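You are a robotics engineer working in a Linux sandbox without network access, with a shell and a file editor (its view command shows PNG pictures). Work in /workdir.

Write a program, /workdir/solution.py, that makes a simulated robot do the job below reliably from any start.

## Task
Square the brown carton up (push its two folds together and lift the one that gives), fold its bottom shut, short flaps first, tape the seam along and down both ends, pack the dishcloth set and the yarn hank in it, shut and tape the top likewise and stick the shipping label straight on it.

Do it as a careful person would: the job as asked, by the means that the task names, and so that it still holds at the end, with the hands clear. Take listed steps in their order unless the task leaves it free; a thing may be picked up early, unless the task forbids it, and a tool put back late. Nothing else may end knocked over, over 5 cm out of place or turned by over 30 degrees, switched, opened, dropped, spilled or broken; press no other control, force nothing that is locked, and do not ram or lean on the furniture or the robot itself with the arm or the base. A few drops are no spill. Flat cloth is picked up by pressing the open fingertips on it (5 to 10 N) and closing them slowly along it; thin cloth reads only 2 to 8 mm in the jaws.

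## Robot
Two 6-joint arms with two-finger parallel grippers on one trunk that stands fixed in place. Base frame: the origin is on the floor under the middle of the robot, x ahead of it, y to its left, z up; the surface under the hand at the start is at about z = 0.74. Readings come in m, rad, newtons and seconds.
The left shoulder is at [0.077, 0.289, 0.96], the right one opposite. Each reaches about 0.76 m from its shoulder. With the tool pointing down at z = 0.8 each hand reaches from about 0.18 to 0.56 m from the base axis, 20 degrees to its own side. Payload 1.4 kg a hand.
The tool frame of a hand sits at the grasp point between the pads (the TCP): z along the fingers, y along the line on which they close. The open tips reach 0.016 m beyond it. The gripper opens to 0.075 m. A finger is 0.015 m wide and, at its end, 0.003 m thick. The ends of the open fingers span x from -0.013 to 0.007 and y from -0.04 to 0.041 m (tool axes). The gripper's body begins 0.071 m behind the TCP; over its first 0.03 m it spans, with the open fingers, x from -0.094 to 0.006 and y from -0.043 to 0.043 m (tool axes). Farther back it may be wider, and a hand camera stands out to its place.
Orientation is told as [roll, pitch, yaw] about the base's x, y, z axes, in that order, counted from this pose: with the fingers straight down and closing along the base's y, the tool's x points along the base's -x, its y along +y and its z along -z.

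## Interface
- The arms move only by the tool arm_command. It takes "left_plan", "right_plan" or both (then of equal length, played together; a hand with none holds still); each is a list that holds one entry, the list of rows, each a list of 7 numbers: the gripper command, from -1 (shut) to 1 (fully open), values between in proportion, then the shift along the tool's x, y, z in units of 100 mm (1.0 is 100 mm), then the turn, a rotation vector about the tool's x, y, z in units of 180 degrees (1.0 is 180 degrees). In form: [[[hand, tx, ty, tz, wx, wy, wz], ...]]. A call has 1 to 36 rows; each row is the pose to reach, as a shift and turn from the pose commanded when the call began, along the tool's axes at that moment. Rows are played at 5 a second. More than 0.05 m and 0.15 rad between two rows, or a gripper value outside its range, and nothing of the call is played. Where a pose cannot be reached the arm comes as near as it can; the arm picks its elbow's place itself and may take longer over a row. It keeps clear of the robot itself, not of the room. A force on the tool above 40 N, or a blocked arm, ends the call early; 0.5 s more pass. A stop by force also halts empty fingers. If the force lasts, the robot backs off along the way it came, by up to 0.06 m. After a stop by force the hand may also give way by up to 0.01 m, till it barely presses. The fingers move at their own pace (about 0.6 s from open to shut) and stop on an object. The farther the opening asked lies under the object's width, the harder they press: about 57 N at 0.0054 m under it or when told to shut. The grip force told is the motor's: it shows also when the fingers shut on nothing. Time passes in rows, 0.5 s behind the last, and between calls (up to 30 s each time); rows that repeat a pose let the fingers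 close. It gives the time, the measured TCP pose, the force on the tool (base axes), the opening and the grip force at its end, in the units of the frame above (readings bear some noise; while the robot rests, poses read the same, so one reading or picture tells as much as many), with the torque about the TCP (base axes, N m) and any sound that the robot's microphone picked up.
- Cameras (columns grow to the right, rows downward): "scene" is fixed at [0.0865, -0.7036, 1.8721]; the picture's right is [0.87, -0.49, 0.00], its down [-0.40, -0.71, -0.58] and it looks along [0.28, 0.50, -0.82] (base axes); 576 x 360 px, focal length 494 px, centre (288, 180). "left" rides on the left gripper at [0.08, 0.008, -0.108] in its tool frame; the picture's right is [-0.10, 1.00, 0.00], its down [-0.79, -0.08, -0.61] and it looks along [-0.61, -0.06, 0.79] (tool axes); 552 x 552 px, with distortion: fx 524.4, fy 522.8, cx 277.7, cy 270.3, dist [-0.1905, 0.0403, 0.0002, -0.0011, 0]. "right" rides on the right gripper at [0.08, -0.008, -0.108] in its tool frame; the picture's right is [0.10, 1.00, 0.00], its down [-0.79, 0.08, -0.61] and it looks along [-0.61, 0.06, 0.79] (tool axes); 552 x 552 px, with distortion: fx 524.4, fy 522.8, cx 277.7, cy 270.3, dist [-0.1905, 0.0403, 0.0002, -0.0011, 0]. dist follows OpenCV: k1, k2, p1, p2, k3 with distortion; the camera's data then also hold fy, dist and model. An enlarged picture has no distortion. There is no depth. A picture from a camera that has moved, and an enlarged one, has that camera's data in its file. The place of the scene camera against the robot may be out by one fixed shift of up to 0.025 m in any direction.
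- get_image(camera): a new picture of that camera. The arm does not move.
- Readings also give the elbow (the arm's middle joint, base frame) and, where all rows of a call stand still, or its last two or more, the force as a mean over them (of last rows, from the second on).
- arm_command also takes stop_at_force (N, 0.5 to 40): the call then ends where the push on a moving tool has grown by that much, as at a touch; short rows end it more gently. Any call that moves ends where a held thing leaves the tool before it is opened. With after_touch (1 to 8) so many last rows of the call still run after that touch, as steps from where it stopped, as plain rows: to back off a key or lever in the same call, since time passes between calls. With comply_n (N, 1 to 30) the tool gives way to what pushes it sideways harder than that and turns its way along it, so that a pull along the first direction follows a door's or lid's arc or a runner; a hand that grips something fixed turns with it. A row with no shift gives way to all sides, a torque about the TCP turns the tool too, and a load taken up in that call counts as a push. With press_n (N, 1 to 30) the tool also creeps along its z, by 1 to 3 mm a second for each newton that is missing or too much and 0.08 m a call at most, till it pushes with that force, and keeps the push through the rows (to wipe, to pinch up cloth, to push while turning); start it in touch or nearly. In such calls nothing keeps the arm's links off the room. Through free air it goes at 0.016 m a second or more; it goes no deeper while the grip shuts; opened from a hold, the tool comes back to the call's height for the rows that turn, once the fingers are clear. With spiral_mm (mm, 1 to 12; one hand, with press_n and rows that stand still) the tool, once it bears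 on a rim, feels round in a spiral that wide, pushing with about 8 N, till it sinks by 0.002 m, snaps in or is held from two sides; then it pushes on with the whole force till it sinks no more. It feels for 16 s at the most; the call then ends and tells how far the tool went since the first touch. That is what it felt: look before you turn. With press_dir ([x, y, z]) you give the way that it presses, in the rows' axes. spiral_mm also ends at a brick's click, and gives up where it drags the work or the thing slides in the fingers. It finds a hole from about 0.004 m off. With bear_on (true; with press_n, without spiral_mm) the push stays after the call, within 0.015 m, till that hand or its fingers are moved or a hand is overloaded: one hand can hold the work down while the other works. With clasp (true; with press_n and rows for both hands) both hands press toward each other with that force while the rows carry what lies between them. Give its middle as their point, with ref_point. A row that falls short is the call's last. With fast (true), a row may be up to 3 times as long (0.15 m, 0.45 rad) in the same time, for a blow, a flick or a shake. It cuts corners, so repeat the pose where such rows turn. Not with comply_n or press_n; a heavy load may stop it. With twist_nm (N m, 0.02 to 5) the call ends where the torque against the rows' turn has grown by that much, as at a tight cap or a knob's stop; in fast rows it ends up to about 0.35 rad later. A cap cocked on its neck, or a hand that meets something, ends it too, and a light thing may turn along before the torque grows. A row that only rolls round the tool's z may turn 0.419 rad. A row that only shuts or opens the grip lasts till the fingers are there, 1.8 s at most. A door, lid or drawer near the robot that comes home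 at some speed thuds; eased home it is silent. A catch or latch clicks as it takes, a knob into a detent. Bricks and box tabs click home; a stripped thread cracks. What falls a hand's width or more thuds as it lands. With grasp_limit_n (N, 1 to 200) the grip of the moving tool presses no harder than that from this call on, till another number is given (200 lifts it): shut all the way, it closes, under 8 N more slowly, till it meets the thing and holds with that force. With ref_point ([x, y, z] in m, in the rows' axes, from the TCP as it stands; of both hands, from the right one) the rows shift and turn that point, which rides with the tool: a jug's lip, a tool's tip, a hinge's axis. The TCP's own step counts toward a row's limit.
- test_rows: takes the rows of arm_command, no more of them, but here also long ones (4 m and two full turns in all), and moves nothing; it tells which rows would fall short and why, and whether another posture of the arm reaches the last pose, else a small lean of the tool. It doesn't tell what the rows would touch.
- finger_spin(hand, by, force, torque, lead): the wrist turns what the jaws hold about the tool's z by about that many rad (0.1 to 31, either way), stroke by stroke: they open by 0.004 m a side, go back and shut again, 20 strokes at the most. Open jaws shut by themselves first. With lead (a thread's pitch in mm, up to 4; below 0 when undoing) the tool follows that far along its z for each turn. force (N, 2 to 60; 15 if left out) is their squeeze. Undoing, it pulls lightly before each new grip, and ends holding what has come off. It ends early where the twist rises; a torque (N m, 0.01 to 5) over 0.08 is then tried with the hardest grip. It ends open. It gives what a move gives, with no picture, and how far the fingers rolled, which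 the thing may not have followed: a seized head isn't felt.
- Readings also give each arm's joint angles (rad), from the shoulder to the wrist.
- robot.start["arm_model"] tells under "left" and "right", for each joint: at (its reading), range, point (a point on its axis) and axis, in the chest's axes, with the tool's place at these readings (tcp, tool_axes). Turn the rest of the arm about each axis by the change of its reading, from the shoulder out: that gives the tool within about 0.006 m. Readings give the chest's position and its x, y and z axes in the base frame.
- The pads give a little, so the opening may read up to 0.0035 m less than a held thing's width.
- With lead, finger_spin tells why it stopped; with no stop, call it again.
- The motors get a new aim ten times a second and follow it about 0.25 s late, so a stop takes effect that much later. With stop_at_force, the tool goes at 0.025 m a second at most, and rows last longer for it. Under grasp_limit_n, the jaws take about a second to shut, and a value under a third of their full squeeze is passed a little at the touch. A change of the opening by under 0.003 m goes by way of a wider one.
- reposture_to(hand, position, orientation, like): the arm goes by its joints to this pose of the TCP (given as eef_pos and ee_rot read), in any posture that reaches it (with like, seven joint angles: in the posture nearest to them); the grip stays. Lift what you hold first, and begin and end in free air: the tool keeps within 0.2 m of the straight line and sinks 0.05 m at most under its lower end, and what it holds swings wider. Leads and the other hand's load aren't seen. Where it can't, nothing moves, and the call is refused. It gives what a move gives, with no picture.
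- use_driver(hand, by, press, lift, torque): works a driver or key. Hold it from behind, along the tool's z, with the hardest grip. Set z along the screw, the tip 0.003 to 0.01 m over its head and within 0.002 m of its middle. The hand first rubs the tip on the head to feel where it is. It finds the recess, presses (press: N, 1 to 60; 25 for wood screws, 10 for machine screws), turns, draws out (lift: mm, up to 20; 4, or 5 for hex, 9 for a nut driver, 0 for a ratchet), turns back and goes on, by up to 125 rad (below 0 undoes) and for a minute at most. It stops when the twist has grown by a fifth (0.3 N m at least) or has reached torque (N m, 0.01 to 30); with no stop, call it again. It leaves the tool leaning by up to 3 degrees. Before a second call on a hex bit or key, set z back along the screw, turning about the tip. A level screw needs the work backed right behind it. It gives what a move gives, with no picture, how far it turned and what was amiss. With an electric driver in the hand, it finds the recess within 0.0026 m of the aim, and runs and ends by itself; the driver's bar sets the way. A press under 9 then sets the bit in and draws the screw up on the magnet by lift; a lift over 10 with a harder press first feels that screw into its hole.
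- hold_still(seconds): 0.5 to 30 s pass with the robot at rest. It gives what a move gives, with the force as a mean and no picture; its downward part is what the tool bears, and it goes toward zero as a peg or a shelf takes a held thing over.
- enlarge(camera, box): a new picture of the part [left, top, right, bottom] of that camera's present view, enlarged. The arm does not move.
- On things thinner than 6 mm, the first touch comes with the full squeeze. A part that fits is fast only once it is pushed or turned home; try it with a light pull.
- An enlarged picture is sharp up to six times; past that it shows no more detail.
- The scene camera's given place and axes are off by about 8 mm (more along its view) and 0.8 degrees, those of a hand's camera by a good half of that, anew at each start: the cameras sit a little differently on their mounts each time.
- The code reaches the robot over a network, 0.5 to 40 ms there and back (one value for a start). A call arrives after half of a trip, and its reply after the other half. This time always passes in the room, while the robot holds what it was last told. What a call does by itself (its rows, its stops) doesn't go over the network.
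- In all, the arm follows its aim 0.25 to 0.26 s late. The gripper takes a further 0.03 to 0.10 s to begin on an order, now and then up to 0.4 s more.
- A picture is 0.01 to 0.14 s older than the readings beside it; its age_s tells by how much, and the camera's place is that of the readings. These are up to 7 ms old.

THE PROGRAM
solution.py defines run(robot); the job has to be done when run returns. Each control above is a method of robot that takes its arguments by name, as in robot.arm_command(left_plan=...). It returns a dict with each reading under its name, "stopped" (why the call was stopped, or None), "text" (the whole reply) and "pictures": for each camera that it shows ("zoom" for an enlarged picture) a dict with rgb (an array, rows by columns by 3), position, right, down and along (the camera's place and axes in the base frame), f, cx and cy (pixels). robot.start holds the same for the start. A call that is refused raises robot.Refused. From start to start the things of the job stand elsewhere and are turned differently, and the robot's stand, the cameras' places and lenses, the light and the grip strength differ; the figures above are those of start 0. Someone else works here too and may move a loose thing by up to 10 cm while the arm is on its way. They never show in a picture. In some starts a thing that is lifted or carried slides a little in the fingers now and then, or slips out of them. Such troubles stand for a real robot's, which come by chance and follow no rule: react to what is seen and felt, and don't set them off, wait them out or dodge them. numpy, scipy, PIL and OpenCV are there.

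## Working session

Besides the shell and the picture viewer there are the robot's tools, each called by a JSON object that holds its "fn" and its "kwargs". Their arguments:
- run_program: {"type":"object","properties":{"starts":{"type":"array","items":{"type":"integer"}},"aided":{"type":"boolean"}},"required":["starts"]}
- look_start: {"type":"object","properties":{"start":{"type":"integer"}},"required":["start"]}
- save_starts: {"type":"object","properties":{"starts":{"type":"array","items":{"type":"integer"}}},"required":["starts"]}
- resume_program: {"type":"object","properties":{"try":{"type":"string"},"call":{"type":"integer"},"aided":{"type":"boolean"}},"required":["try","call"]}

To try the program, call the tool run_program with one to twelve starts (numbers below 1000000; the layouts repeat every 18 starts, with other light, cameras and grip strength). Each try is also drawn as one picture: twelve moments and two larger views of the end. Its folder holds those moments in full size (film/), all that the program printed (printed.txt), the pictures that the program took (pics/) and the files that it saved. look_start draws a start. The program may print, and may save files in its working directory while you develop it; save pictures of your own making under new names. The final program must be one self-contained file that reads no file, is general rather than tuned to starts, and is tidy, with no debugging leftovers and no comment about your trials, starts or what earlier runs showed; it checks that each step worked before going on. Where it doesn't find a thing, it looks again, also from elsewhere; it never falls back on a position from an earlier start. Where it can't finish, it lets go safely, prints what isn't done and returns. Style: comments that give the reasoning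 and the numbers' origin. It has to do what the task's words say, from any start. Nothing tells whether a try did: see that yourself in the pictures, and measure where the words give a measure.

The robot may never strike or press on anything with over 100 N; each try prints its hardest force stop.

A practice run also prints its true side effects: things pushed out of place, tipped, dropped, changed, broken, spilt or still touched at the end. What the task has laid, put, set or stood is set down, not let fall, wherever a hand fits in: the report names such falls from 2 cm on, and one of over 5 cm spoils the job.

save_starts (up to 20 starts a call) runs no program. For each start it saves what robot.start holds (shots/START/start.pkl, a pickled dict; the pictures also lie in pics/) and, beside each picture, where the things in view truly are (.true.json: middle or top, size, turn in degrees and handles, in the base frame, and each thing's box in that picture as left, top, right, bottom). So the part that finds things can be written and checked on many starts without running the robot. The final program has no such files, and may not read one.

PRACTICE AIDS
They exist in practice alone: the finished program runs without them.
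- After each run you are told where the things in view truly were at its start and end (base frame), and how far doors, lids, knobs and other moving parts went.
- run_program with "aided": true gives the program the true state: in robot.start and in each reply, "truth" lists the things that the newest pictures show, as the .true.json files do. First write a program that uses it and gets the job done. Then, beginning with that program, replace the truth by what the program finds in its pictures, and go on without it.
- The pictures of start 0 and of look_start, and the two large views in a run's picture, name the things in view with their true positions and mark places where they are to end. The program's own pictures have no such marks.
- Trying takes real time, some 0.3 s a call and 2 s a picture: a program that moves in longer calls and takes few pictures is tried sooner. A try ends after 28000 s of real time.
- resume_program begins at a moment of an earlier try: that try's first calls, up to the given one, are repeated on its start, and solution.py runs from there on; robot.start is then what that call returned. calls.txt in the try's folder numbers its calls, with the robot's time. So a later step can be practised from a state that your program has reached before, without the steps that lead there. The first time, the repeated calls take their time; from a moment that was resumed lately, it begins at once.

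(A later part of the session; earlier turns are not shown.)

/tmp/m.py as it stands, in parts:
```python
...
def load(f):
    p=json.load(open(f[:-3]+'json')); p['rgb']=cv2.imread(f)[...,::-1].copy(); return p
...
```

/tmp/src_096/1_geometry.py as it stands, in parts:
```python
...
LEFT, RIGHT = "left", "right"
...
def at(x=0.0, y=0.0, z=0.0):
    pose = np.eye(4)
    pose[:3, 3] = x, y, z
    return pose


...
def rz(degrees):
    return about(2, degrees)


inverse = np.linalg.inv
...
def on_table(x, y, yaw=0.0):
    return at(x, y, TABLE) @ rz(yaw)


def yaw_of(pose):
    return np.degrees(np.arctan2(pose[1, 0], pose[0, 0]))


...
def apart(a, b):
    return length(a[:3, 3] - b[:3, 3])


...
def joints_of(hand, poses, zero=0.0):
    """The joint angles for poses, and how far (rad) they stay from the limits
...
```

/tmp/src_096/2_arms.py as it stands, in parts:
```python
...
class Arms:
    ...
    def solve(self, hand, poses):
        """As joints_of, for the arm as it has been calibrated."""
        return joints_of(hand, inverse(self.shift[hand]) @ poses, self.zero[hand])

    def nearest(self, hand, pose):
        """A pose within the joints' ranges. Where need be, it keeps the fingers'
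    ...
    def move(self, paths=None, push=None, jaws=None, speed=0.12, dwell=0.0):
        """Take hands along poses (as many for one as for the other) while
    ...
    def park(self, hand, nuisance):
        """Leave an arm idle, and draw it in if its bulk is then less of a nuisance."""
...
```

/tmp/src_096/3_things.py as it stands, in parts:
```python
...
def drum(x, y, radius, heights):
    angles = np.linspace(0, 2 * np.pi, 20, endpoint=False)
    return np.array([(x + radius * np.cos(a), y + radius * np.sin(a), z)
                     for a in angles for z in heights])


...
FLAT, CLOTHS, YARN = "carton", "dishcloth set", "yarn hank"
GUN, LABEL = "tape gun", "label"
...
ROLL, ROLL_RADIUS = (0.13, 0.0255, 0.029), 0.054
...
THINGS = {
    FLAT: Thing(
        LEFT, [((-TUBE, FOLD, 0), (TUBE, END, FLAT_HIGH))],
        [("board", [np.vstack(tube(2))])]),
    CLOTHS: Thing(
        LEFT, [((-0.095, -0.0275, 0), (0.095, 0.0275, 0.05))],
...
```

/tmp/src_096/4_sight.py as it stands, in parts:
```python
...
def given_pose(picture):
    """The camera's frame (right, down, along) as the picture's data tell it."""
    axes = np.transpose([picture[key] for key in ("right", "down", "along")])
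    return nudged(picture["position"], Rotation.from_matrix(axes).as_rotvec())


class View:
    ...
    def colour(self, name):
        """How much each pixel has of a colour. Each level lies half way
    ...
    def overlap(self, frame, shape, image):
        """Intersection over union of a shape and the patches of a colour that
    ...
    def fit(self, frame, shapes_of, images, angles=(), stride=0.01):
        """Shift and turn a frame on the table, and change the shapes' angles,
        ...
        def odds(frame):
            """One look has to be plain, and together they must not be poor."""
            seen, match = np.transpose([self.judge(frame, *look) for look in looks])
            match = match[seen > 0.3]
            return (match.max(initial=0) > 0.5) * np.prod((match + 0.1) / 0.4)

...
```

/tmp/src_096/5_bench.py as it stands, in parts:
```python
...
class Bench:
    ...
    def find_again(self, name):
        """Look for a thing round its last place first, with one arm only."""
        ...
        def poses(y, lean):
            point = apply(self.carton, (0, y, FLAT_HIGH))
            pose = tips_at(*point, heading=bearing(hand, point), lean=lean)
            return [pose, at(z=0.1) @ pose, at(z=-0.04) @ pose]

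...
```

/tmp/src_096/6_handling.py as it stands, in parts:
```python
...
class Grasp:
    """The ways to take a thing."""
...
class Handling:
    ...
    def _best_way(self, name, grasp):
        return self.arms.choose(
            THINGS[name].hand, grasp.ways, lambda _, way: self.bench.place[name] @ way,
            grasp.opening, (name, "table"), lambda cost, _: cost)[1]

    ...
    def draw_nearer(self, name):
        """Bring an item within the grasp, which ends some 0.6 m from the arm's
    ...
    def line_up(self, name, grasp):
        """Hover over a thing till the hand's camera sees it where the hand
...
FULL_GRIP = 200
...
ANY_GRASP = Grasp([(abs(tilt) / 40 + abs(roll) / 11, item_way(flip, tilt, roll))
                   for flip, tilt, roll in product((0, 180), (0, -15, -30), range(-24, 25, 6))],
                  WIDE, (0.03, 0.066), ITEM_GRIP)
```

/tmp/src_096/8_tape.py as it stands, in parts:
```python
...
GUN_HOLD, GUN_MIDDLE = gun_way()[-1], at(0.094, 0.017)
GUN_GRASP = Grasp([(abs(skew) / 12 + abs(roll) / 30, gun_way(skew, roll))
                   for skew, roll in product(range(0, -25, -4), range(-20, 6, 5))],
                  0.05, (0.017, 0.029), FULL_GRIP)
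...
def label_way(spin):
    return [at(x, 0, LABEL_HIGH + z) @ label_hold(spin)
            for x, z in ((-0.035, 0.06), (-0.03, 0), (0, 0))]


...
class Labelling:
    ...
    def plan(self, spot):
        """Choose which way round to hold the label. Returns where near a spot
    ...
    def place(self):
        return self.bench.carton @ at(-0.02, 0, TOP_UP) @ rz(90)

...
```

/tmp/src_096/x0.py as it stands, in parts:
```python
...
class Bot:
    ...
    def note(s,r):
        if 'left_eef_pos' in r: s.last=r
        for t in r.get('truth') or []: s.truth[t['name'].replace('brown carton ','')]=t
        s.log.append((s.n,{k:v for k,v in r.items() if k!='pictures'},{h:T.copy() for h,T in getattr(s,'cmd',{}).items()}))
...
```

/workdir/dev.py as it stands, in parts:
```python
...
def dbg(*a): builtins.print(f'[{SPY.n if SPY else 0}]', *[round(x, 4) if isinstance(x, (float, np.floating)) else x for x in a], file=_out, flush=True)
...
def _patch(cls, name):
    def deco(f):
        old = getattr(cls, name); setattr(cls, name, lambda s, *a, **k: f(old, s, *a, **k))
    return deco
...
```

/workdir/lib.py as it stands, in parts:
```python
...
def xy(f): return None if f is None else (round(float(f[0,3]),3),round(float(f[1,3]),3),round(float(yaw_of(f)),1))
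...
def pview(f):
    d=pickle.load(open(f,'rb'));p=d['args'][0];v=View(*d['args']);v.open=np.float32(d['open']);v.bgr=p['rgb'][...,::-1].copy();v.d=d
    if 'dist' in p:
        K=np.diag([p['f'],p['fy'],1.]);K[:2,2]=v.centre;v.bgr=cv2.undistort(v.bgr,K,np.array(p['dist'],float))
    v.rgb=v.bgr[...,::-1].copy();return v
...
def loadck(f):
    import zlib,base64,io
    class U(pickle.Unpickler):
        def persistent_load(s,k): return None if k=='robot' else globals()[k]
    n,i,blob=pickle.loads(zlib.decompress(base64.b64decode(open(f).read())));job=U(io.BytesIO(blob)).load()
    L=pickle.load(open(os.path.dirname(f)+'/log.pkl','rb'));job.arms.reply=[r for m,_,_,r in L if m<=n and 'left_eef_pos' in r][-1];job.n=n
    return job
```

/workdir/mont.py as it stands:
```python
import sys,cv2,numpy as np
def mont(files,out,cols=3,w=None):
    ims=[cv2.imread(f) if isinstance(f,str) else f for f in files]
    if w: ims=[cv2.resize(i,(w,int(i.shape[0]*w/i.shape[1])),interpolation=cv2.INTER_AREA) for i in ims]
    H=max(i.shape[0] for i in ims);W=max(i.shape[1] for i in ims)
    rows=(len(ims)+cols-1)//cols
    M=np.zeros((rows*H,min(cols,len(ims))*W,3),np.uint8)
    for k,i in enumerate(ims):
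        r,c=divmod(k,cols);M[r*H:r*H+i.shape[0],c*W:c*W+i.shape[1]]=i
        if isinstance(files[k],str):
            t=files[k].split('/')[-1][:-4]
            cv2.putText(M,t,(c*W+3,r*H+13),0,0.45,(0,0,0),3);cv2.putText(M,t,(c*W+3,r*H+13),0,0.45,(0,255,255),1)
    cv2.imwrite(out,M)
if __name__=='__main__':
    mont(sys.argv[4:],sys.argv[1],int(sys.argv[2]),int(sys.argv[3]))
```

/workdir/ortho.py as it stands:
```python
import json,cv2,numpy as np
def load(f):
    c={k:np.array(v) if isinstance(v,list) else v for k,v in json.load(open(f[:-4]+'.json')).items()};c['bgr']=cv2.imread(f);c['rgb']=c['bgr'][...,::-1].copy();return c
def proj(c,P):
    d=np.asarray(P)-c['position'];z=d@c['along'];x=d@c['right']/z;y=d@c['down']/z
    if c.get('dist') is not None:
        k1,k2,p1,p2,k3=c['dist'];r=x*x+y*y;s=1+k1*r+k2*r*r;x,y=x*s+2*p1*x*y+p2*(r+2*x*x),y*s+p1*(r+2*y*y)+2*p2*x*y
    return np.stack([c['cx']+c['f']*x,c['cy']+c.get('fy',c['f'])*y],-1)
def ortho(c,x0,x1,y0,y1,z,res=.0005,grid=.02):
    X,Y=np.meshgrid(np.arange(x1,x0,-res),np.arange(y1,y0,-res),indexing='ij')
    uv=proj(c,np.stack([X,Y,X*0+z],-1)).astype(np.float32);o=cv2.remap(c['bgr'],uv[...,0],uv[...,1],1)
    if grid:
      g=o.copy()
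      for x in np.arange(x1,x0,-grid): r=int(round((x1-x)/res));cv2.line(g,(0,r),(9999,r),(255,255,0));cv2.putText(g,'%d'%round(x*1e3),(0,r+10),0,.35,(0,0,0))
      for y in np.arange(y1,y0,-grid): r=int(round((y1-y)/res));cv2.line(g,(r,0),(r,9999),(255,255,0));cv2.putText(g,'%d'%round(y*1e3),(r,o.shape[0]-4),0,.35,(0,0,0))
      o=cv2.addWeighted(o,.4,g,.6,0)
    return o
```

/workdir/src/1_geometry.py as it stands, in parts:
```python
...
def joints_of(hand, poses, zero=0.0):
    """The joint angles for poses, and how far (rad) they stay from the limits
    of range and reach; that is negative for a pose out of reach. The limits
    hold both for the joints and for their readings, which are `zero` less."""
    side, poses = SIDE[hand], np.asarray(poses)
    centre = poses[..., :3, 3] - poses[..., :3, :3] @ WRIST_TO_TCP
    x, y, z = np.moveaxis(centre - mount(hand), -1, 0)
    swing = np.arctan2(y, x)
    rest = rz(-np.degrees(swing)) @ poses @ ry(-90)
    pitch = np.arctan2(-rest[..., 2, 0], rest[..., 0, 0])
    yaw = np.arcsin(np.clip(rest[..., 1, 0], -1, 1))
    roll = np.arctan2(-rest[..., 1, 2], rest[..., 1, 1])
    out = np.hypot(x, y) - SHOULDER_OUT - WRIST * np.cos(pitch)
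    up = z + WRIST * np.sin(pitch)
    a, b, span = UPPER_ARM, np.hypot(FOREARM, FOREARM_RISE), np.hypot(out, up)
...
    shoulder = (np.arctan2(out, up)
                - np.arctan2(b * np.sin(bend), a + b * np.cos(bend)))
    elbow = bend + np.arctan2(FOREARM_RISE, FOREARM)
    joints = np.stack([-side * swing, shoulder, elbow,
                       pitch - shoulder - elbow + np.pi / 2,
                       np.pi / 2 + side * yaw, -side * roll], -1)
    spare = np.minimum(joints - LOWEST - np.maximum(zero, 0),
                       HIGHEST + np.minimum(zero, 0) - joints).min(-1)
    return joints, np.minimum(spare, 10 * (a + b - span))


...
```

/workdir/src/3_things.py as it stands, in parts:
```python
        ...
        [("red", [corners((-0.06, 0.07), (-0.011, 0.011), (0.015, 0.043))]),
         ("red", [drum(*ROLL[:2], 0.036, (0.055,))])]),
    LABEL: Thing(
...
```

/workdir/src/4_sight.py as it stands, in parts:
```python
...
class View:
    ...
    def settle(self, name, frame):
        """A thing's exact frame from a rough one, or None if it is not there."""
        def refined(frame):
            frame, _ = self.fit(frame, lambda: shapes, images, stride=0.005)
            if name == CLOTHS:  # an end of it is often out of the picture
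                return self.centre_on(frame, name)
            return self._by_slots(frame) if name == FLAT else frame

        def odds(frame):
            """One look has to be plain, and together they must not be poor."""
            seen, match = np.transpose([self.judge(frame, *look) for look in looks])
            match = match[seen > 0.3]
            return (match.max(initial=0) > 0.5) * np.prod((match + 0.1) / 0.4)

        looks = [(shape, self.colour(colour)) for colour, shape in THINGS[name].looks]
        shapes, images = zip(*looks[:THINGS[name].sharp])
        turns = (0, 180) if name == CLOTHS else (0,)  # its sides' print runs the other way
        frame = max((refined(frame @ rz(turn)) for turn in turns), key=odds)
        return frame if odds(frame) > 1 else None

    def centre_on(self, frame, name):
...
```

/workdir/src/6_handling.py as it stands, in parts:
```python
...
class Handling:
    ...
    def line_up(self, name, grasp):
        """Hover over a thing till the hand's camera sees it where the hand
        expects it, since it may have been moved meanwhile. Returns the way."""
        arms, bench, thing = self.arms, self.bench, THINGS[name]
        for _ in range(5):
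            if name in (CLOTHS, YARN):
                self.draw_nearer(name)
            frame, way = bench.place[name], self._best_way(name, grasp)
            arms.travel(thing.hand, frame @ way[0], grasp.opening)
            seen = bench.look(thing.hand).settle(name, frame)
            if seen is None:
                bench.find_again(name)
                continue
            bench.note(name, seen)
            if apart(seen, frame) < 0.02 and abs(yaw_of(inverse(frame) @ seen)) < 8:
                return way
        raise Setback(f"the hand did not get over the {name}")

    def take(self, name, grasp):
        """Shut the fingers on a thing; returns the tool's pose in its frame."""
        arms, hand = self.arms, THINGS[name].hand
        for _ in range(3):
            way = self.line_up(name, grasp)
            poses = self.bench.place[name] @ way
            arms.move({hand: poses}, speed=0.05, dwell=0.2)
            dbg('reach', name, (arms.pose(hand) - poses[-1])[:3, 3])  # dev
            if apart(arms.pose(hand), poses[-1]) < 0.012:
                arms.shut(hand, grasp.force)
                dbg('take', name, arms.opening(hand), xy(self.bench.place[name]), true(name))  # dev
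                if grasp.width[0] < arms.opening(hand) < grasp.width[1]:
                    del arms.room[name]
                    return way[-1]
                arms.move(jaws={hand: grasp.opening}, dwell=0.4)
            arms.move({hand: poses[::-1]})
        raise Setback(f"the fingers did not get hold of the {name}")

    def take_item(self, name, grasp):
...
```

```bash
cd /workdir && sed -n 105,281p src/2_arms.py; grep -n "LOWEST\|HIGHEST" src/1_geometry.py; awk '/^def joints_of/,/^def [a-i,k-z]/' src/1_geometry.py | head -50
```

```text
    def move(self, paths=None, push=None, jaws=None, speed=0.12, dwell=0.0):
        """Take hands along poses (as many for one as for the other) while
        their pushes change to the given ones. A hand that moves and is given
        no push ends with none."""
        paths, push, jaws = dict(paths or {}), dict(push or {}), jaws or {}
        self.jaws.update(jaws)
        for hand in {*push, *jaws} - set(paths):
            paths[hand] = self.aim[hand]
            push.setdefault(hand, self.push[hand])
        self.idle -= set(paths)
        count = max(np.size(path) // 16 for path in paths.values())
        stops = {hand: zip(np.broadcast_to(path, (count, 4, 4)).copy(),
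                           np.zeros((count, 3)) + push.get(hand, 0.0))
                 for hand, path in paths.items()}
        rows = [{hand: (self.aim[hand], self.push[hand]) for hand in paths}]
        for _ in range(count):
            goal = {hand: next(stops[hand]) for hand in paths}
            rows += self._subdivide(rows[-1], goal, speed)
        rows += rows[-1:] * round(dwell * ROWS_PER_SECOND)
        commands = [{hand: self._command(hand, *row[hand]) for hand in paths}
                    for row in rows[1:]]
        self._run(commands)

    def _run(self, commands, jolts=1, cuts=6):
        """Play commands. A call also ends at a row that the robot cuts short to
        keep clear of itself, and when a chattering fingertip trips the force
        limit for an instant; a few times, the rest is played all the same."""
        rows = [{hand: self.sent[hand] for hand in commands[0]}]
        for goal in commands:
            last = rows[-1]
            steps = 1 + int(max(
                max(apart(last[h], goal[h]) / ROW_SHIFT,
                    length(turn_between(last[h], goal[h])) / ROW_TURN) for h in goal))
            rows += [{h: blend(last[h], goal[h], (i + 1) / steps) for h in goal}
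                     for i in range(steps)]
        played = self._play(rows[1:1 + ROWS_PER_CALL])
        stopped, rest = self.reply["stopped"], rows[1 + played:]
        # A stop also takes the push from a hand that was holding the work.
        holding = any(self.push[hand].any() for hand in SIDE if hand not in rows[0])
        if stopped and jolts and "force" in stopped and not holding:
            self._run(rows[played:], jolts - 1, cuts)
        elif stopped or rest and not cuts:
            for hand in SIDE if stopped else rows[0]:
                self.aim[hand], self.push[hand] = self.pose(hand), np.zeros(3)
            raise Setback(stopped or "the robot is in its own way")
        elif rest:
            self._run(rest, jolts, cuts - (played < ROWS_PER_CALL))

    def lower(self, hand, depth):
        """Go down, by a depth at most, till something holds the hand up."""
        for _ in range(round(depth / 0.008)):
            before = self.pose(hand)[2, 3]
            self.move({hand: at(z=-0.008) @ self.aim[hand]})
            if self.pose(hand)[2, 3] > max(self.aim[hand][2, 3] + 0.005, before - 0.003):
                return True
        return False

    def back_off(self, hand):
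        """Stop pushing, let go of what is only pinched, and draw back."""
        empty = not self.load[hand].name
        self.move(push={hand: 0.0}, dwell=0.4,
                  jaws={hand: max(self.jaws[hand], 0.015)} if empty else None)
        way = [at(z=0.3 * back) @ self.aim[hand] @ at(z=-back) for back in np.r_[0:0.06:7j]]
        clear = self.gaps(hand, joints_of(hand, way)[0]).min(1) >= min(
            self.gaps(hand, self.joints(hand)).min(), 0.01)
        farthest = np.flatnonzero(clear & (self.solve(hand, way)[1] > 0)).max(initial=0)
        self.move({hand: way[farthest]}, speed=0.05)

    def shut(self, hand, force):
        """Shut a hand on something, pressing no harder than a force."""
        self.jaws[hand] = 0
        self._play([{hand: self.sent[hand]}] * 7, grasp_limit_n=force)

    @staticmethod
    def _subdivide(start, goal, speed):
        """Rows that keep to the speed, to 0.12 rad and to 3 N a row."""
        ends = {hand: start[hand] + goal[hand] for hand in goal}
        steps = 1 + int(max(
            max(apart(a, b) * ROWS_PER_SECOND / speed,
                length(turn_between(a, b)) / 0.12, length(g - f) / 3)
            for a, f, b, g in ends.values()))
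        return [{hand: (blend(a, b, share), f + share * (g - f))
                 for hand, (a, f, b, g) in ends.items()}
                for share in np.arange(1, steps + 1) / steps]

    def _command(self, hand, pose, push):
        """The pose to command so that the hand gets to `pose` and pushes."""
        pose = self.nearest(hand, pose)
        (before, joints), load = self.solve(hand, [self.aim[hand], pose])[0], self.load[hand]
        moved = (joints - before) / TRAIL
        self.sense[hand] = np.clip(self.sense[hand] + 1.5 * moved, -1, 1)
        self.aim[hand], self.push[hand] = pose, push
        self.torque[hand] = (torques(hand, joints, load.contact, push)
                             + torques(hand, joints, load.middle, (0, 0, load.weight)))
        joints = (joints - self.unread(hand, joints) + TRAIL * self.sense[hand]
                  + self.torque[hand] / STIFFNESS)
        return tool_of(hand, np.clip(joints, LOWEST + 0.003, HIGHEST - 0.003))

    def _play(self, commands, **options):
        """One call of arm_command; returns the number of rows that it began."""
        plans = {}
        for hand in commands[0]:
            start, grip = self.sent[hand], 2 * self.jaws[hand] / WIDE - 1
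            plans[hand + "_plan"] = [[
                np.r_[grip, 10 * (inverse(start) @ row[hand])[:3, 3],
                      turn_between(start, row[hand]) / np.pi].tolist()
                for row in commands]]
        self.reply = self.robot.arm_command(**plans, **options)
        self.heard += str(self.reply.get("heard", ""))
        text = self.reply["text"]
        ended = re.search(r"stopped in row (\d+)|as the arm can: row (\d+)", text)
        played = min(int(ended[ended.lastindex]), len(commands)) if ended else len(commands)
        for hand, last in commands[played - 1].items():
            before = commands[played - 2][hand] if played > 1 else self.sent[hand]
            short = re.search(hand + r" hand out of reach.*short by (\S+) m and (\S+) rad", text)
            if short:
                step = apart(before, last) + 0.2 * length(turn_between(before, last))
                missing = float(short[1]) + 0.2 * float(short[2])
                last = blend(last, before, missing / max(step, missing, 1e-6))
                self.unsure.add(hand)
            self.sent[hand] = last
        if self.reply["stopped"]:
            self.sent, self.unsure = each(self.reading), set(SIDE)
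        return played

    def _anchor(self, hand):
        """Rows count from the commanded pose, which no reading tells. Only
        reposture_to sets it outright, so it is sent where the hand is."""
        pose, reading = self.pose(hand), self.reading(hand)
        try:
            self.reply = self.robot.reposture_to(
                hand=hand, position=list(self.reply[hand + "_eef_pos"]),
                orientation=list(self.reply[hand + "_ee_rot"]),
                like=list(self.reply[hand + "_joint angles"]))
        except self.robot.Refused:
            return
        self.aim[hand], self.sent[hand] = pose, reading
        self.unsure.discard(hand)

    # ---- keeping clear

    def bulk(self, hand, joints=None, opening=None):
        """The balls of an arm, then those of its fingers and its load, for one
        posture or many."""
        frames = links(hand, self.joints(hand) if joints is None else joints)
        opening = self.jaws[hand] if opening is None else opening
        held = [*PALM_BALLS, *finger_balls(opening), *self.load[hand].balls]
        parts = UPPER_ARM_BALLS, FOREARM_BALLS, WRIST_BALLS, held
        return np.concatenate(list(map(place_balls, frames, parts)), -2)

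    def gaps(self, hand, joints, opening=None, touching=()):
        """The air between an arm and each obstacle. Its fingers and its load
        do not count against what they are meant to be touching, and the other
        arm does not count at all if it is named as "arm" there."""
        balls = self.bulk(hand, joints, opening)
        gaps = [block.gap(balls[..., :ARM_BALLS if name in touching else None, :])
                for name, blocks in self.room.items() for block in blocks]
        # The robot goes by its readings when it keeps clear of itself.
        read = self.bulk(hand, joints - self.zero[hand], opening)
        gaps.append(BEAM.gap(read - np.r_[self.shift[hand][:3, 3], 0]))
        # With the wrist over the shoulder, a pose no longer tells how the arm is swung.
        gaps.append(wrist_out(joints) - 0.035)
        if "arm" not in touching:
            gaps.append(gap_between(balls, self.bulk(OTHER[hand])))
        return np.stack(gaps, -1)

    def ease(self, hand, poses, opening=None, touching=()):
        """How easily an arm takes all of these poses: 1 with 0.3 rad in every
        joint and 0.03 m of air to spare, below 0 if it cannot take them."""
        joints = joints_of(hand, poses)[0]
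        ease = min(self.solve(hand, poses)[1].min() / 0.3, 1)
        if ease < -1:
            return ease - 10
        if OTHER[hand] in self.idle:
            touching = (*touching, "arm")
        return min(ease, self.gaps(hand, joints, opening, touching).min() / AIR)

142:LOWEST = np.array([-2.583, -1.536, 0.035, -1.536, 0.035, -2.059])
143:HIGHEST = np.array([3.019, 2.059, 3.054, 1.536, 3.107, 2.059])
205:    spare = np.minimum(joints - LOWEST - np.maximum(zero, 0),
206:                       HIGHEST + np.minimum(zero, 0) - joints).min(-1)
def joints_of(hand, poses, zero=0.0):
    """The joint angles for poses, and how far (rad) they stay from the limits
    of range and reach; that is negative for a pose out of reach. The limits
    hold both for the joints and for their readings, which are `zero` less."""
    side, poses = SIDE[hand], np.asarray(poses)
    centre = poses[..., :3, 3] - poses[..., :3, :3] @ WRIST_TO_TCP
    x, y, z = np.moveaxis(centre - mount(hand), -1, 0)
    swing = np.arctan2(y, x)
    rest = rz(-np.degrees(swing)) @ poses @ ry(-90)
    pitch = np.arctan2(-rest[..., 2, 0], rest[..., 0, 0])
    yaw = np.arcsin(np.clip(rest[..., 1, 0], -1, 1))
    roll = np.arctan2(-rest[..., 1, 2], rest[..., 1, 1])
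    out = np.hypot(x, y) - SHOULDER_OUT - WRIST * np.cos(pitch)
    up = z + WRIST * np.sin(pitch)
    a, b, span = UPPER_ARM, np.hypot(FOREARM, FOREARM_RISE), np.hypot(out, up)
    bend = np.arccos(np.clip((span**2 - a**2 - b**2) / (2 * a * b), -1, 1))
    shoulder = (np.arctan2(out, up)
                - np.arctan2(b * np.sin(bend), a + b * np.cos(bend)))
    elbow = bend + np.arctan2(FOREARM_RISE, FOREARM)
    joints = np.stack([-side * swing, shoulder, elbow,
                       pitch - shoulder - elbow + np.pi / 2,
                       np.pi / 2 + side * yaw, -side * roll], -1)
    spare = np.minimum(joints - LOWEST - np.maximum(zero, 0),
                       HIGHEST + np.minimum(zero, 0) - joints).min(-1)
    return joints, np.minimum(spare, 10 * (a + b - span))


def wrist_out(joints):
```

```bash
cd /workdir && cat > /tmp/g4.py <<'E'
import sys;sys.path.insert(0,'/workdir')
from lib import *
j=loadck('runs/095_start134/ck14');M=j.bench.mounts[RIGHT]
for n in (492,494,496,533,554,556,558,624):
    p=load(f'runs/096_start141/pics/{n}_right.png');T=given_pose(p)@inverse(M);q,s=joints_of(RIGHT,T);print(n,T[:3,3],T[:3,2],q,round(float(s),2))
T=on_table(0.555,-0.428,-71)@inverse(GUN_MIDDLE)
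F=T@at(.097,.032)@rz(23);j.bench.note(GUN,F);j.arms.room.pop(LABEL)
w=j.handling._best_way(GUN,GUN_GRASP);P=F@w[0];print(xy(F),j.arms.solve(RIGHT,P),joints_of(RIGHT,j.arms.nearest(RIGHT,P)))
E
python3 /tmp/g4.py; rm -f v/a.png; ls runs/096_start141/film; python3 mont.py v/a.png 3 500 runs/096_start141/pics/624_right.png runs/096_start141/pics/569_zoom.png runs/096_start141/pics/602_zoom.png
```

```text
492 [ 0.425 -0.305  0.829] [-0.    -0.229 -0.973] [ 0.204  0.494  1.891  0.804  1.797 -1.815] 0.24
494 [ 0.47  -0.356  0.832] [-0.055 -0.237 -0.97 ] [ 0.061  0.685  1.566  0.963  1.806 -1.717] 0.34
496 [ 0.519 -0.378  0.83 ] [-0.018 -0.21  -0.977] [-0.007  0.803  1.354  1.002  1.783 -1.942] 0.12
533 [ 0.568 -0.434  0.838] [-0.075 -0.271 -0.96 ] [-0.096  1.147  0.692  1.353  1.851 -1.968] 0.09
554 [ 0.574 -0.44   0.829] [-0.107 -0.265 -0.958] [-0.107  1.3    0.422  1.501  1.849 -2.004] 0.02
556 [ 0.546 -0.457  0.841] [-0.021 -0.217 -0.976] [-0.161  0.973  1.     1.155  1.79  -1.894] 0.16
558 [ 0.6   -0.493  0.832] [ 0.099 -0.152 -0.983] [-0.237  1.24   0.509  1.259  1.695 -1.988] 0.05
624 [ 0.603 -0.497  0.832] [ 0.095 -0.16  -0.983] [-0.24   1.345  0.3    1.365  1.704 -1.99 ] 0.0
(0.57, -0.426, -48.0) (array([-0.122,  1.301,  0.428,  1.371,  1.842, -2.022]), np.float64(0.001183035048159739)) (array([-0.123,  1.323,  0.367,  1.411,  1.842, -2.004]), np.float64(0.010337631868725383))
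00_0s.png
01_33s.png
02_95s.png
03_148s.png
04_188s.png
05_295s.png
06_418s.png
07_660s.png
08_774s.png
09_907s.png
10_1131s.png
11_1278s.png
```

View /workdir/v/a.png

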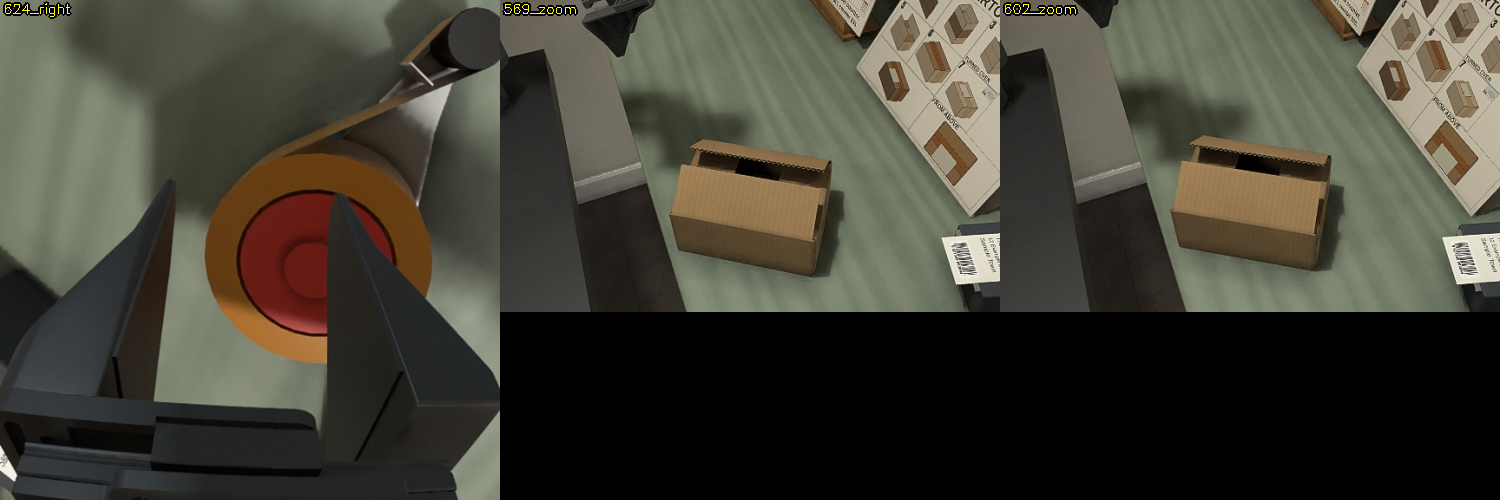

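```bash
cd /workdir && cat > /tmp/g2.py <<'E'
import sys;sys.path.insert(0,'/workdir')
from lib import *
from multiprocessing import Pool
cv2.setNumThreads(1)
H,U=[s for c,s in THINGS[GUN].looks]
def one(f):
    v=pview(f)
    if not len(v.d['frames']) or v.d['frames'][0] is None: return
    F=v.d['frames'][0];R=v.d['extra'][1];img=v.colour('red')
    G,_=v.fit(R,lambda:[H,U],[img,img],stride=0.005)
    e=lambda A,B:np.r_[1000*(inverse(A)@B)[:2,3],yaw_of(inverse(A)@B)]
    return f,'dist' in v.d['args'][0],e(F,G),v.overlap(G,H+U,img)
fs=sorted(glob.glob('runs/0[6789]*/dbg_*find_tape.pkl'))
RR=[r for r in Pool(2).map(one,fs) if r]
for h in (True,False):
    R=[r for r in RR if r[1]==h];print(h,len(R))
    print(np.percentile([r[2] for r in R],[0,5,50,95,100],axis=0))
    print(np.percentile([r[3] for r in R],[0,1,5,50],axis=0))
    for r in sorted(R,key=lambda r:r[3])[:4]: print(r)
E
time python3 /tmp/g2.py
```

```text
True 471
[[-10.093  -2.248  -1.03 ]
 [ -8.334  -0.924  -0.219]
 [ -0.004  -0.138   0.07 ]
 [  0.881   0.252   0.871]
 [  2.118   1.904   3.839]]
[0.888 0.905 0.934 0.958]
('runs/064_start27/dbg_237_find_tape.pkl', True, array([-10.093,  -0.099,  -0.215]), np.float64(0.8878408345566418))
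('runs/063_start15/dbg_095_find_tape.pkl', True, array([-4.523, -0.209,  0.364]), np.float64(0.894740790756996))
('runs/083_start90/dbg_095_find_tape.pkl', True, array([-4.324, -0.167,  0.727]), np.float64(0.8964808043875686))
('runs/083_start87/dbg_103_find_tape.pkl', True, array([-1.057,  1.904,  3.839]), np.float64(0.897943784191662))
False 308
[[-10.595  -1.518  -1.641]
 [ -7.856  -1.059  -0.308]
 [ -1.836  -0.      1.537]
 [  0.798   3.437  17.87 ]
 [ 10.59    4.152  18.18 ]]
[0.637 0.639 0.641 0.93 ]
('runs/075_start70/dbg_551_find_tape.pkl', False, array([-3.083,  2.57 , 16.698]), np.float64(0.6374589266155531))
('runs/075_start70/dbg_470_find_tape.pkl', False, array([-2.156,  3.277, 17.898]), np.float64(0.6378646119977985))
('runs/075_start70/dbg_477_find_tape.pkl', False, array([-2.248,  3.33 , 17.857]), np.float64(0.6384149697303247))
('runs/075_start70/dbg_420_find_tape.pkl', False, array([-1.816,  3.124, 17.736]), np.float64(0.6386003280481137))
real	0m43.143s
user	1m14.873s
sys	0m3.907s
```

```bash
cd /workdir && cat > /tmp/e.py <<'E'
import sys; sys.path.insert(0,'/workdir'); from ed import *
sub(3,'''         ("red", [drum(*ROLL[:2], 0.036, (0.055,))])]),''','''         ("red", [drum(*ROLL[:2], 0.036, (0.055,))])], sharp=2),''')
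sub(4,'''        return frame if odds(frame) > 1 else None
''','''        # The gun's handle also fits across its hub, but leaves half of the red over.
        if name == GUN and self.overlap(frame, sum(shapes, []), images[0]) < 0.6:
            return None
        return frame if odds(frame) > 1 else None
''')
sub(1,'''    bend = np.arccos(np.clip((span**2 - a**2 - b**2) / (2 * a * b), -1, 1))
''','''    # The elbow stays 0.3 rad short of straight, from where it could fold the wrong way.
    bend = np.arccos(np.clip((span**2 - a**2 - b**2) / (2 * a * b), -1, np.cos(0.3)))
''')
sub(6,'''            arms.move({hand: poses[::-1]})
        raise''','''            arms.move({hand: poses[::-1]})
            self.bench.find_again(name)  # a miss may come from a wrong fit, so look from elsewhere
        raise''')
E
python3 /tmp/e.py; cat > /tmp/x6.py <<'E'
@_patch(Job,'tape')
def _(old,s,height):
    s.arms.park(LEFT,lambda b:0);s.arms.park(RIGHT,lambda b:0)
    s.labelling.plan(s.spot)
    for name,grasp in ((GUN,GUN_GRASP),(YARN,ANY_GRASP),(CLOTHS,ANY_GRASP),(LABEL,Grasp([(0,label_way(s.labelling.spin))],0.03,(-1,0.004),FULL_GRIP))):
        s.handling.line_up(name,grasp);s.handling.line_up(name,grasp);T=s.bench.place[name].copy()
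        for x,y in ((.035,0),(.06,.01),(.1,0),(-.035,0),(-.06,-.01),(-.1,0),(.06,.04),(-.07,.05),(.05,-.05),(0,.07),(0,-.05),(-.08,-.03)):
            s.bench.note(name,T@at(x,y))
            try: s.handling.line_up(name,grasp);r=''
            except Setback as e: r=str(e)
            dbg('OFFTEST',name,x,y,xy(inverse(T)@s.bench.place[name]),r)
        s.bench.note(name,T);s.arms.park(THINGS[name].hand,lambda b:-b[-1,2])
E
grep "== STEP" runs/095_start134/out.txt | head -7 | cut -c1-80; X=/tmp/x6.py python3 build.py 5 runs/095_start134/ck5 | tail -3
```

```text
[0] == STEP 0 finding the things t 0.0 cpu 0
[108] == STEP 1 squaring the carton up t 199.7 cpu 23
[185] == STEP 2 turning it bottom up t 358.7 cpu 31
[201] == STEP 3 folding the bottom's short flaps t 400.8 cpu 35
[212] == STEP 4 folding the bottom's long flaps t 433.4 cpu 35
[240] == STEP 5 taping the bottom t 494.9 cpu 39
[283] == STEP 6 putting the gun back t 604.2 cpu 46
UNKNOWN lastindex _play 499
UNKNOWN cost calibration 1065
```

{"fn": "resume_program", "kwargs": {"try": "runs/095_start134", "call": 240}}

```text
start 134: the program ran to its end; ended at 985 s after 275 calls; force stops 0; side effects: none; picture: runs/097_start134/film.png
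truly, at the start (base frame, m): brown carton middle [0.404, 0.011, 0.742], turned -95.0 degrees; dishcloth set middle [0.371, 0.301, 0.765], turned 106.0 degrees; brown carton inside top [0.359, 0.015, 0.818], turned -95.0 degrees; yarn hank middle [0.545, 0.319, 0.766], turned 142.0 degrees; shipping label middle [0.522, -0.42, 0.815], turned -108.0 degrees; brown carton back bottom flap middle [0.302, -0.13, 0.751], turned to 0.0 degrees (shut 90.0, open 0.0); brown carton back wall middle [0.39, -0.138, 0.751], turned to 178.0 degrees (shut 90.0, open 0.0); brown carton front bottom flap middle [0.315, 0.019, 0.742], turned to 0.0 degrees (shut 90.0, open 0.0); brown carton left bottom flap middle [0.322, 0.054, 0.748], turned to 0.0 degrees (shut 90.0, open 0.0); brown carton left wall middle [0.407, 0.046, 0.748], turned to 2.0 degrees (shut 90.0, open 0.0); brown carton back top flap middle [0.479, -0.146, 0.751], turned to 0.0 degrees (shut 90.0, open 0.0); brown carton front top flap middle [0.492, 0.003, 0.742], turned to 0.0 degrees (shut 90.0, open 0.0); brown carton left top flap middle [0.491, 0.039, 0.748], turned to 0.0 degrees (shut 90.0, open 0.0); carton leaflet middle [0.732, -0.107, 0.873], turned -90.0 degrees; pattern card middle [0.788, 0.31, 0.88], turned -90.0 degrees; label feeder middle [0.547, -0.428, 0.777], turned -108.0 degrees
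truly, at the end (base frame, m): brown carton middle [0.325, 0.047, 0.866], turned -89.0 degrees; dishcloth set middle [0.345, 0.404, 0.765], turned -149.0 degrees; yarn hank middle [0.522, 0.429, 0.766], turned 120.0 degrees; shipping label middle [0.522, -0.42, 0.815], turned -108.0 degrees; brown carton left bottom flap middle [0.399, 0.12, 0.914], turned to 88.5 degrees (shut 90.0, open 0.0)
truly, parts that move: brown carton back bottom flap turns from 90 (shut) to 0 (open) degrees: 0 at the start, 0 to 86.6 on the way, 49.6 at the end; brown carton back wall turns from 90 (shut) to 0 (open) degrees: 178 at the start, 45 to 178 on the way, 92 at the end; brown carton front bottom flap turns from 90 (shut) to 0 (open) degrees: 0 at the start, 0 to 90 on the way, 51.5 at the end; brown carton left bottom flap turns from 90 (shut) to 0 (open) degrees: 0 at the start, 0 to 115.7 on the way, 88.5 at the end; brown carton left wall turns from 90 (shut) to 0 (open) degrees: 2 at the start, 2 to 135 on the way, 88 at the end; brown carton back top flap turns from 90 (shut) to 0 (open) degrees: 0 at the start, 0 to 1.8 on the way, 0.6 at the end; brown carton front top flap turns from 90 (shut) to 0 (open) degrees: 0 at the start, -0.6 to 2.1 on the way, 1.8 at the end; brown carton left top flap turns from 90 (shut) to 0 (open) degrees: 0 at the start, 0 to 0 on the way, 0 at the end
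```

```bash
cd /workdir; grep "OFFTEST\|SETBACK" runs/097_start134/out.txt | cut -c1-120; python3 build.py final >/dev/null; cp solution.py /tmp/solution_097.py
```

```text
[249] OFFTEST tape gun 0.035 0 (-0.001, 0.0, -0.1) 
[253] OFFTEST tape gun 0.06 0.01 (-0.0, 0.0, 0.0) 
[259] OFFTEST tape gun 0.1 0 (-0.001, -0.0, -0.1) 
[263] OFFTEST tape gun -0.035 0 (-0.0, -0.0, 0.0) 
[267] OFFTEST tape gun -0.06 -0.01 (-0.0, 0.0, 0.1) 
[271] OFFTEST tape gun -0.1 0 (-0.0, -0.0, 0.1) 
[277] OFFTEST tape gun 0.06 0.04 (-0.0, -0.0, 0.0) 
[283] OFFTEST tape gun -0.07 0.05 (-0.001, 0.0, -0.1) 
[289] OFFTEST tape gun 0.05 -0.05 (-0.0, 0.0, -0.2) 
[295] OFFTEST tape gun 0 0.07 (-0.001, 0.0, -0.1) 
[301] OFFTEST tape gun 0 -0.05 (-0.0, -0.0, -0.2) 
[305] OFFTEST tape gun -0.08 -0.03 (-0.0, -0.0, 0.0) 
[314] OFFTEST yarn hank 0.035 0 (0.002, 0.001, 1.0) 
[320] OFFTEST yarn hank 0.06 0.01 (0.002, 0.001, 1.2) 
[335] OFFTEST yarn hank 0.1 0 (0.001, 0.001, 0.9) 
[339] OFFTEST yarn hank -0.035 0 (0.001, 0.0, 0.4) 
[343] OFFTEST yarn hank -0.06 -0.01 (0.001, -0.0, 0.6) 
[351] OFFTEST yarn hank -0.1 0 (0.001, 0.0, 0.7) 
[357] OFFTEST yarn hank 0.06 0.04 (0.088, -0.001, -13.2) 
[363] OFFTEST yarn hank -0.07 0.05 (0.001, -0.0, 0.6) 
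[369] OFFTEST yarn hank 0.05 -0.05 (0.001, 0.001, 1.3) 
[375] OFFTEST yarn hank 0 0.07 (0.001, 0.0, 0.8) 
[379] OFFTEST yarn hank 0 -0.05 (0.001, 0.0, 0.5) 
[390] OFFTEST yarn hank -0.08 -0.03 (0.001, 0.001, 0.6) 
[399] OFFTEST dishcloth set 0.035 0 (0.0, -0.0, 0.2) 
[403] OFFTEST dishcloth set 0.06 0.01 (0.059, 0.0, 179.5) 
[407] OFFTEST dishcloth set 0.1 0 (0.059, 0.001, 179.1) 
[411] OFFTEST dishcloth set -0.035 0 (-0.001, 0.0, 0.1) 
[415] OFFTEST dishcloth set -0.06 -0.01 (-0.001, 0.0, 0.2) 
[426] OFFTEST dishcloth set -0.1 0 (-0.0, 0.0, 0.2) 
[430] OFFTEST dishcloth set 0.06 0.04 (0.059, 0.001, 179.5) 
[434] OFFTEST dishcloth set -0.07 0.05 (-0.001, 0.0, 0.3) 
[438] OFFTEST dishcloth set 0.05 -0.05 (0.0, -0.0, 0.1) 
[444] OFFTEST dishcloth set 0 0.07 (-0.001, 0.0, 0.3) 
[450] OFFTEST dishcloth set 0 -0.05 (-0.001, -0.0, 0.4) 
[458] OFFTEST dishcloth set -0.08 -0.03 (-0.0, 0.0, 0.3) 
[467] OFFTEST label 0.035 0 (0.001, 0.001, -0.1) 
[471] OFFTEST label 0.06 0.01 (0.001, 0.001, -0.2) 
[475] OFFTEST label 0.1 0 (0.001, 0.001, 0.0) 
[479] OFFTEST label -0.035 0 (0.0, 0.0, -0.4) 
[483] OFFTEST label -0.06 -0.01 (-0.0, 0.001, -0.3) 
[487] OFFTEST label -0.1 0 (-0.001, 0.001, -1.4) 
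[491] OFFTEST label 0.06 0.04 (0.001, 0.001, -0.1) 
[495] OFFTEST label -0.07 0.05 (0.001, 0.001, -0.5) 
[501] OFFTEST label 0.05 -0.05 (0.001, 0.001, -0.2) 
[505] OFFTEST label 0 0.07 (0.001, 0.001, -0.2) 
[509] OFFTEST label 0 -0.05 (-0.0, -0.0, -0.7) 
[513] OFFTEST label -0.08 -0.03 (0.0, 0.001, -0.0) 
```

```bash
cd /workdir && cat > /tmp/e.py <<'E'
import sys; sys.path.insert(0,'/workdir'); from ed import *
sub(6,'''        for _ in range(5):
            if name in (CLOTHS, YARN):
                self.draw_nearer(name)''','''        for count in range(6):
            if name in (CLOTHS, YARN):
                self.draw_nearer(name)''')
sub(6,'''            if seen is None:
                bench.find_again(name)
                continue
            bench.note(name, seen)
            if apart(seen, frame) < 0.02 and abs(yaw_of(inverse(frame) @ seen)) < 8:
                return way
''','''            if seen is not None:
                bench.note(name, seen)
                if apart(seen, frame) < 0.02 and abs(yaw_of(inverse(frame) @ seen)) < 8:
                    return way
            # From the hover only a part shows, which may fit in more places than one.
            if seen is None or count == 0:
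                bench.find_again(name)
''')
E
python3 /tmp/e.py; cat > /tmp/x6.py <<'E'
@_patch(Job,'tape')
def _(old,s,height):
    s.arms.park(LEFT,lambda b:0);s.arms.park(RIGHT,lambda b:0)
    s.labelling.plan(s.spot)
    A=((.035,0),(.06,.01),(.075,0),(.09,0),(.1,0),(-.06,-.01),(-.088,0),(-.1,0),(.06,.04),(-.07,.05),(.05,-.05),(0,.07),(.08,-.03),(-.08,-.03))
    for name,grasp,offs in ((YARN,ANY_GRASP,A),(CLOTHS,ANY_GRASP,A),(GUN,GUN_GRASP,A[::4]),(LABEL,Grasp([(0,label_way(s.labelling.spin))],0.03,(-1,0.004),FULL_GRIP),A[::4])):
        s.handling.line_up(name,grasp);s.handling.line_up(name,grasp);T=s.bench.place[name].copy()
        for x,y in offs:
            s.bench.note(name,T@at(x,y))
            try: s.handling.line_up(name,grasp);r=''
            except Setback as e: r=str(e)
            dbg('OFFTEST',name,x,y,xy(inverse(T)@s.bench.place[name]),r)
        s.bench.note(name,T);s.arms.park(THINGS[name].hand,lambda b:-b[-1,2])
E
X=/tmp/x6.py python3 build.py 5 runs/095_start134/ck5 | tail -1
```

```text
UNKNOWN cost calibration 1065
```

{"fn": "resume_program", "kwargs": {"try": "runs/095_start134", "call": 240}}

```text
start 134: the program ran to its end; ended at 1066 s after 252 calls; force stops 0; side effects: none; picture: runs/098_start134/film.png
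truly, at the start (base frame, m): brown carton middle [0.404, 0.011, 0.742], turned -95.0 degrees; dishcloth set middle [0.371, 0.301, 0.765], turned 106.0 degrees; brown carton inside top [0.359, 0.015, 0.818], turned -95.0 degrees; yarn hank middle [0.545, 0.319, 0.766], turned 142.0 degrees; shipping label middle [0.522, -0.42, 0.815], turned -108.0 degrees; brown carton back bottom flap middle [0.302, -0.13, 0.751], turned to 0.0 degrees (shut 90.0, open 0.0); brown carton back wall middle [0.39, -0.138, 0.751], turned to 178.0 degrees (shut 90.0, open 0.0); brown carton front bottom flap middle [0.315, 0.019, 0.742], turned to 0.0 degrees (shut 90.0, open 0.0); brown carton left bottom flap middle [0.322, 0.054, 0.748], turned to 0.0 degrees (shut 90.0, open 0.0); brown carton left wall middle [0.407, 0.046, 0.748], turned to 2.0 degrees (shut 90.0, open 0.0); brown carton back top flap middle [0.479, -0.146, 0.751], turned to 0.0 degrees (shut 90.0, open 0.0); brown carton front top flap middle [0.492, 0.003, 0.742], turned to 0.0 degrees (shut 90.0, open 0.0); brown carton left top flap middle [0.491, 0.039, 0.748], turned to 0.0 degrees (shut 90.0, open 0.0); carton leaflet middle [0.732, -0.107, 0.873], turned -90.0 degrees; pattern card middle [0.788, 0.31, 0.88], turned -90.0 degrees; label feeder middle [0.547, -0.428, 0.777], turned -108.0 degrees
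truly, at the end (base frame, m): brown carton middle [0.325, 0.047, 0.866], turned -89.0 degrees; dishcloth set middle [0.345, 0.404, 0.765], turned -149.0 degrees; yarn hank middle [0.522, 0.429, 0.766], turned 120.0 degrees; shipping label middle [0.522, -0.42, 0.815], turned -108.0 degrees; brown carton left bottom flap middle [0.399, 0.12, 0.914], turned to 88.5 degrees (shut 90.0, open 0.0)
truly, parts that move: brown carton back bottom flap turns from 90 (shut) to 0 (open) degrees: 0 at the start, 0 to 49.6 on the way, 49.6 at the end; brown carton back wall turns from 90 (shut) to 0 (open) degrees: 178 at the start, 92 to 178 on the way, 92 at the end; brown carton front bottom flap turns from 90 (shut) to 0 (open) degrees: 0 at the start, 0 to 51.5 on the way, 51.5 at the end; brown carton left bottom flap turns from 90 (shut) to 0 (open) degrees: 0 at the start, 0 to 88.5 on the way, 88.5 at the end; brown carton left wall turns from 90 (shut) to 0 (open) degrees: 2 at the start, 2 to 88 on the way, 88 at the end; brown carton back top flap turns from 90 (shut) to 0 (open) degrees: 0 at the start, 0 to 0.6 on the way, 0.6 at the end; brown carton front top flap turns from 90 (shut) to 0 (open) degrees: 0 at the start, 0 to 1.8 on the way, 1.8 at the end; brown carton left top flap turns from 90 (shut) to 0 (open) degrees: 0 at the start, 0 to 0 on the way, 0 at the end
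```

```bash
cd /workdir; grep "OFFTEST\|SETBACK" runs/098_start134/out.txt | cut -c1-120; python3 build.py final >/dev/null; cp solution.py /tmp/solution_098.py
```

```text
[250] OFFTEST yarn hank 0.035 0 (0.001, 0.001, 0.7) 
[256] OFFTEST yarn hank 0.06 0.01 (0.002, 0.001, 0.9) 
[262] OFFTEST yarn hank 0.075 0 (0.002, 0.001, 1.1) 
[274] OFFTEST yarn hank 0.09 0 (0.001, 0.0, 0.5) 
[276] OFFTEST yarn hank 0.1 0 (0.089, 0.001, -6.4) 
[282] OFFTEST yarn hank -0.06 -0.01 (0.002, 0.001, 0.9) 
[288] OFFTEST yarn hank -0.088 0 (0.001, 0.001, 0.5) 
[294] OFFTEST yarn hank -0.1 0 (0.002, 0.001, 0.4) 
[300] OFFTEST yarn hank 0.06 0.04 (0.002, 0.001, 1.0) 
[306] OFFTEST yarn hank -0.07 0.05 (0.002, 0.001, 0.8) 
[312] OFFTEST yarn hank 0.05 -0.05 (0.002, 0.001, 0.8) 
[318] OFFTEST yarn hank 0 0.07 (0.002, -0.0, 0.6) 
[324] OFFTEST yarn hank 0.08 -0.03 (0.001, 0.0, 0.9) 
[330] OFFTEST yarn hank -0.08 -0.03 (0.001, 0.0, 0.5) 
[341] OFFTEST dishcloth set 0.035 0 (-0.001, -0.0, 0.3) 
[347] OFFTEST dishcloth set 0.06 0.01 (0.002, -0.0, 0.1) 
[353] OFFTEST dishcloth set 0.075 0 (-0.0, -0.0, -0.1) 
[359] OFFTEST dishcloth set 0.09 0 (-0.0, -0.001, -0.0) 
[365] OFFTEST dishcloth set 0.1 0 (-0.0, -0.001, 0.1) 
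[371] OFFTEST dishcloth set -0.06 -0.01 (-0.001, -0.0, 0.1) 
[382] OFFTEST dishcloth set -0.088 0 (-0.0, -0.001, 0.1) 
[393] OFFTEST dishcloth set -0.1 0 (-0.001, -0.0, 0.1) 
[399] OFFTEST dishcloth set 0.06 0.04 (-0.0, -0.0, 0.2) 
[405] OFFTEST dishcloth set -0.07 0.05 (-0.0, -0.001, 0.0) 
[411] OFFTEST dishcloth set 0.05 -0.05 (-0.0, -0.0, 0.1) 
[417] OFFTEST dishcloth set 0 0.07 (-0.0, -0.001, -0.4) 
[423] OFFTEST dishcloth set 0.08 -0.03 (-0.0, -0.001, -0.1) 
[431] OFFTEST dishcloth set -0.08 -0.03 (-0.001, -0.001, 0.1) 
[443] OFFTEST tape gun 0.035 0 (-0.0, 0.0, -0.0) 
[449] OFFTEST tape gun 0.1 0 (0.0, 0.0, 0.1) 
[455] OFFTEST tape gun 0.06 0.04 (0.0, -0.0, 0.1) 
[461] OFFTEST tape gun 0.08 -0.03 (0.0, 0.0, -0.1) 
[472] OFFTEST label 0.035 0 (0.001, 0.0, -0.7) 
[478] OFFTEST label 0.1 0 (0.001, 0.0, -0.9) 
[484] OFFTEST label 0.06 0.04 (-0.0, 0.0, -0.3) 
[490] OFFTEST label 0.08 -0.03 (0.001, 0.001, -0.8) 
```

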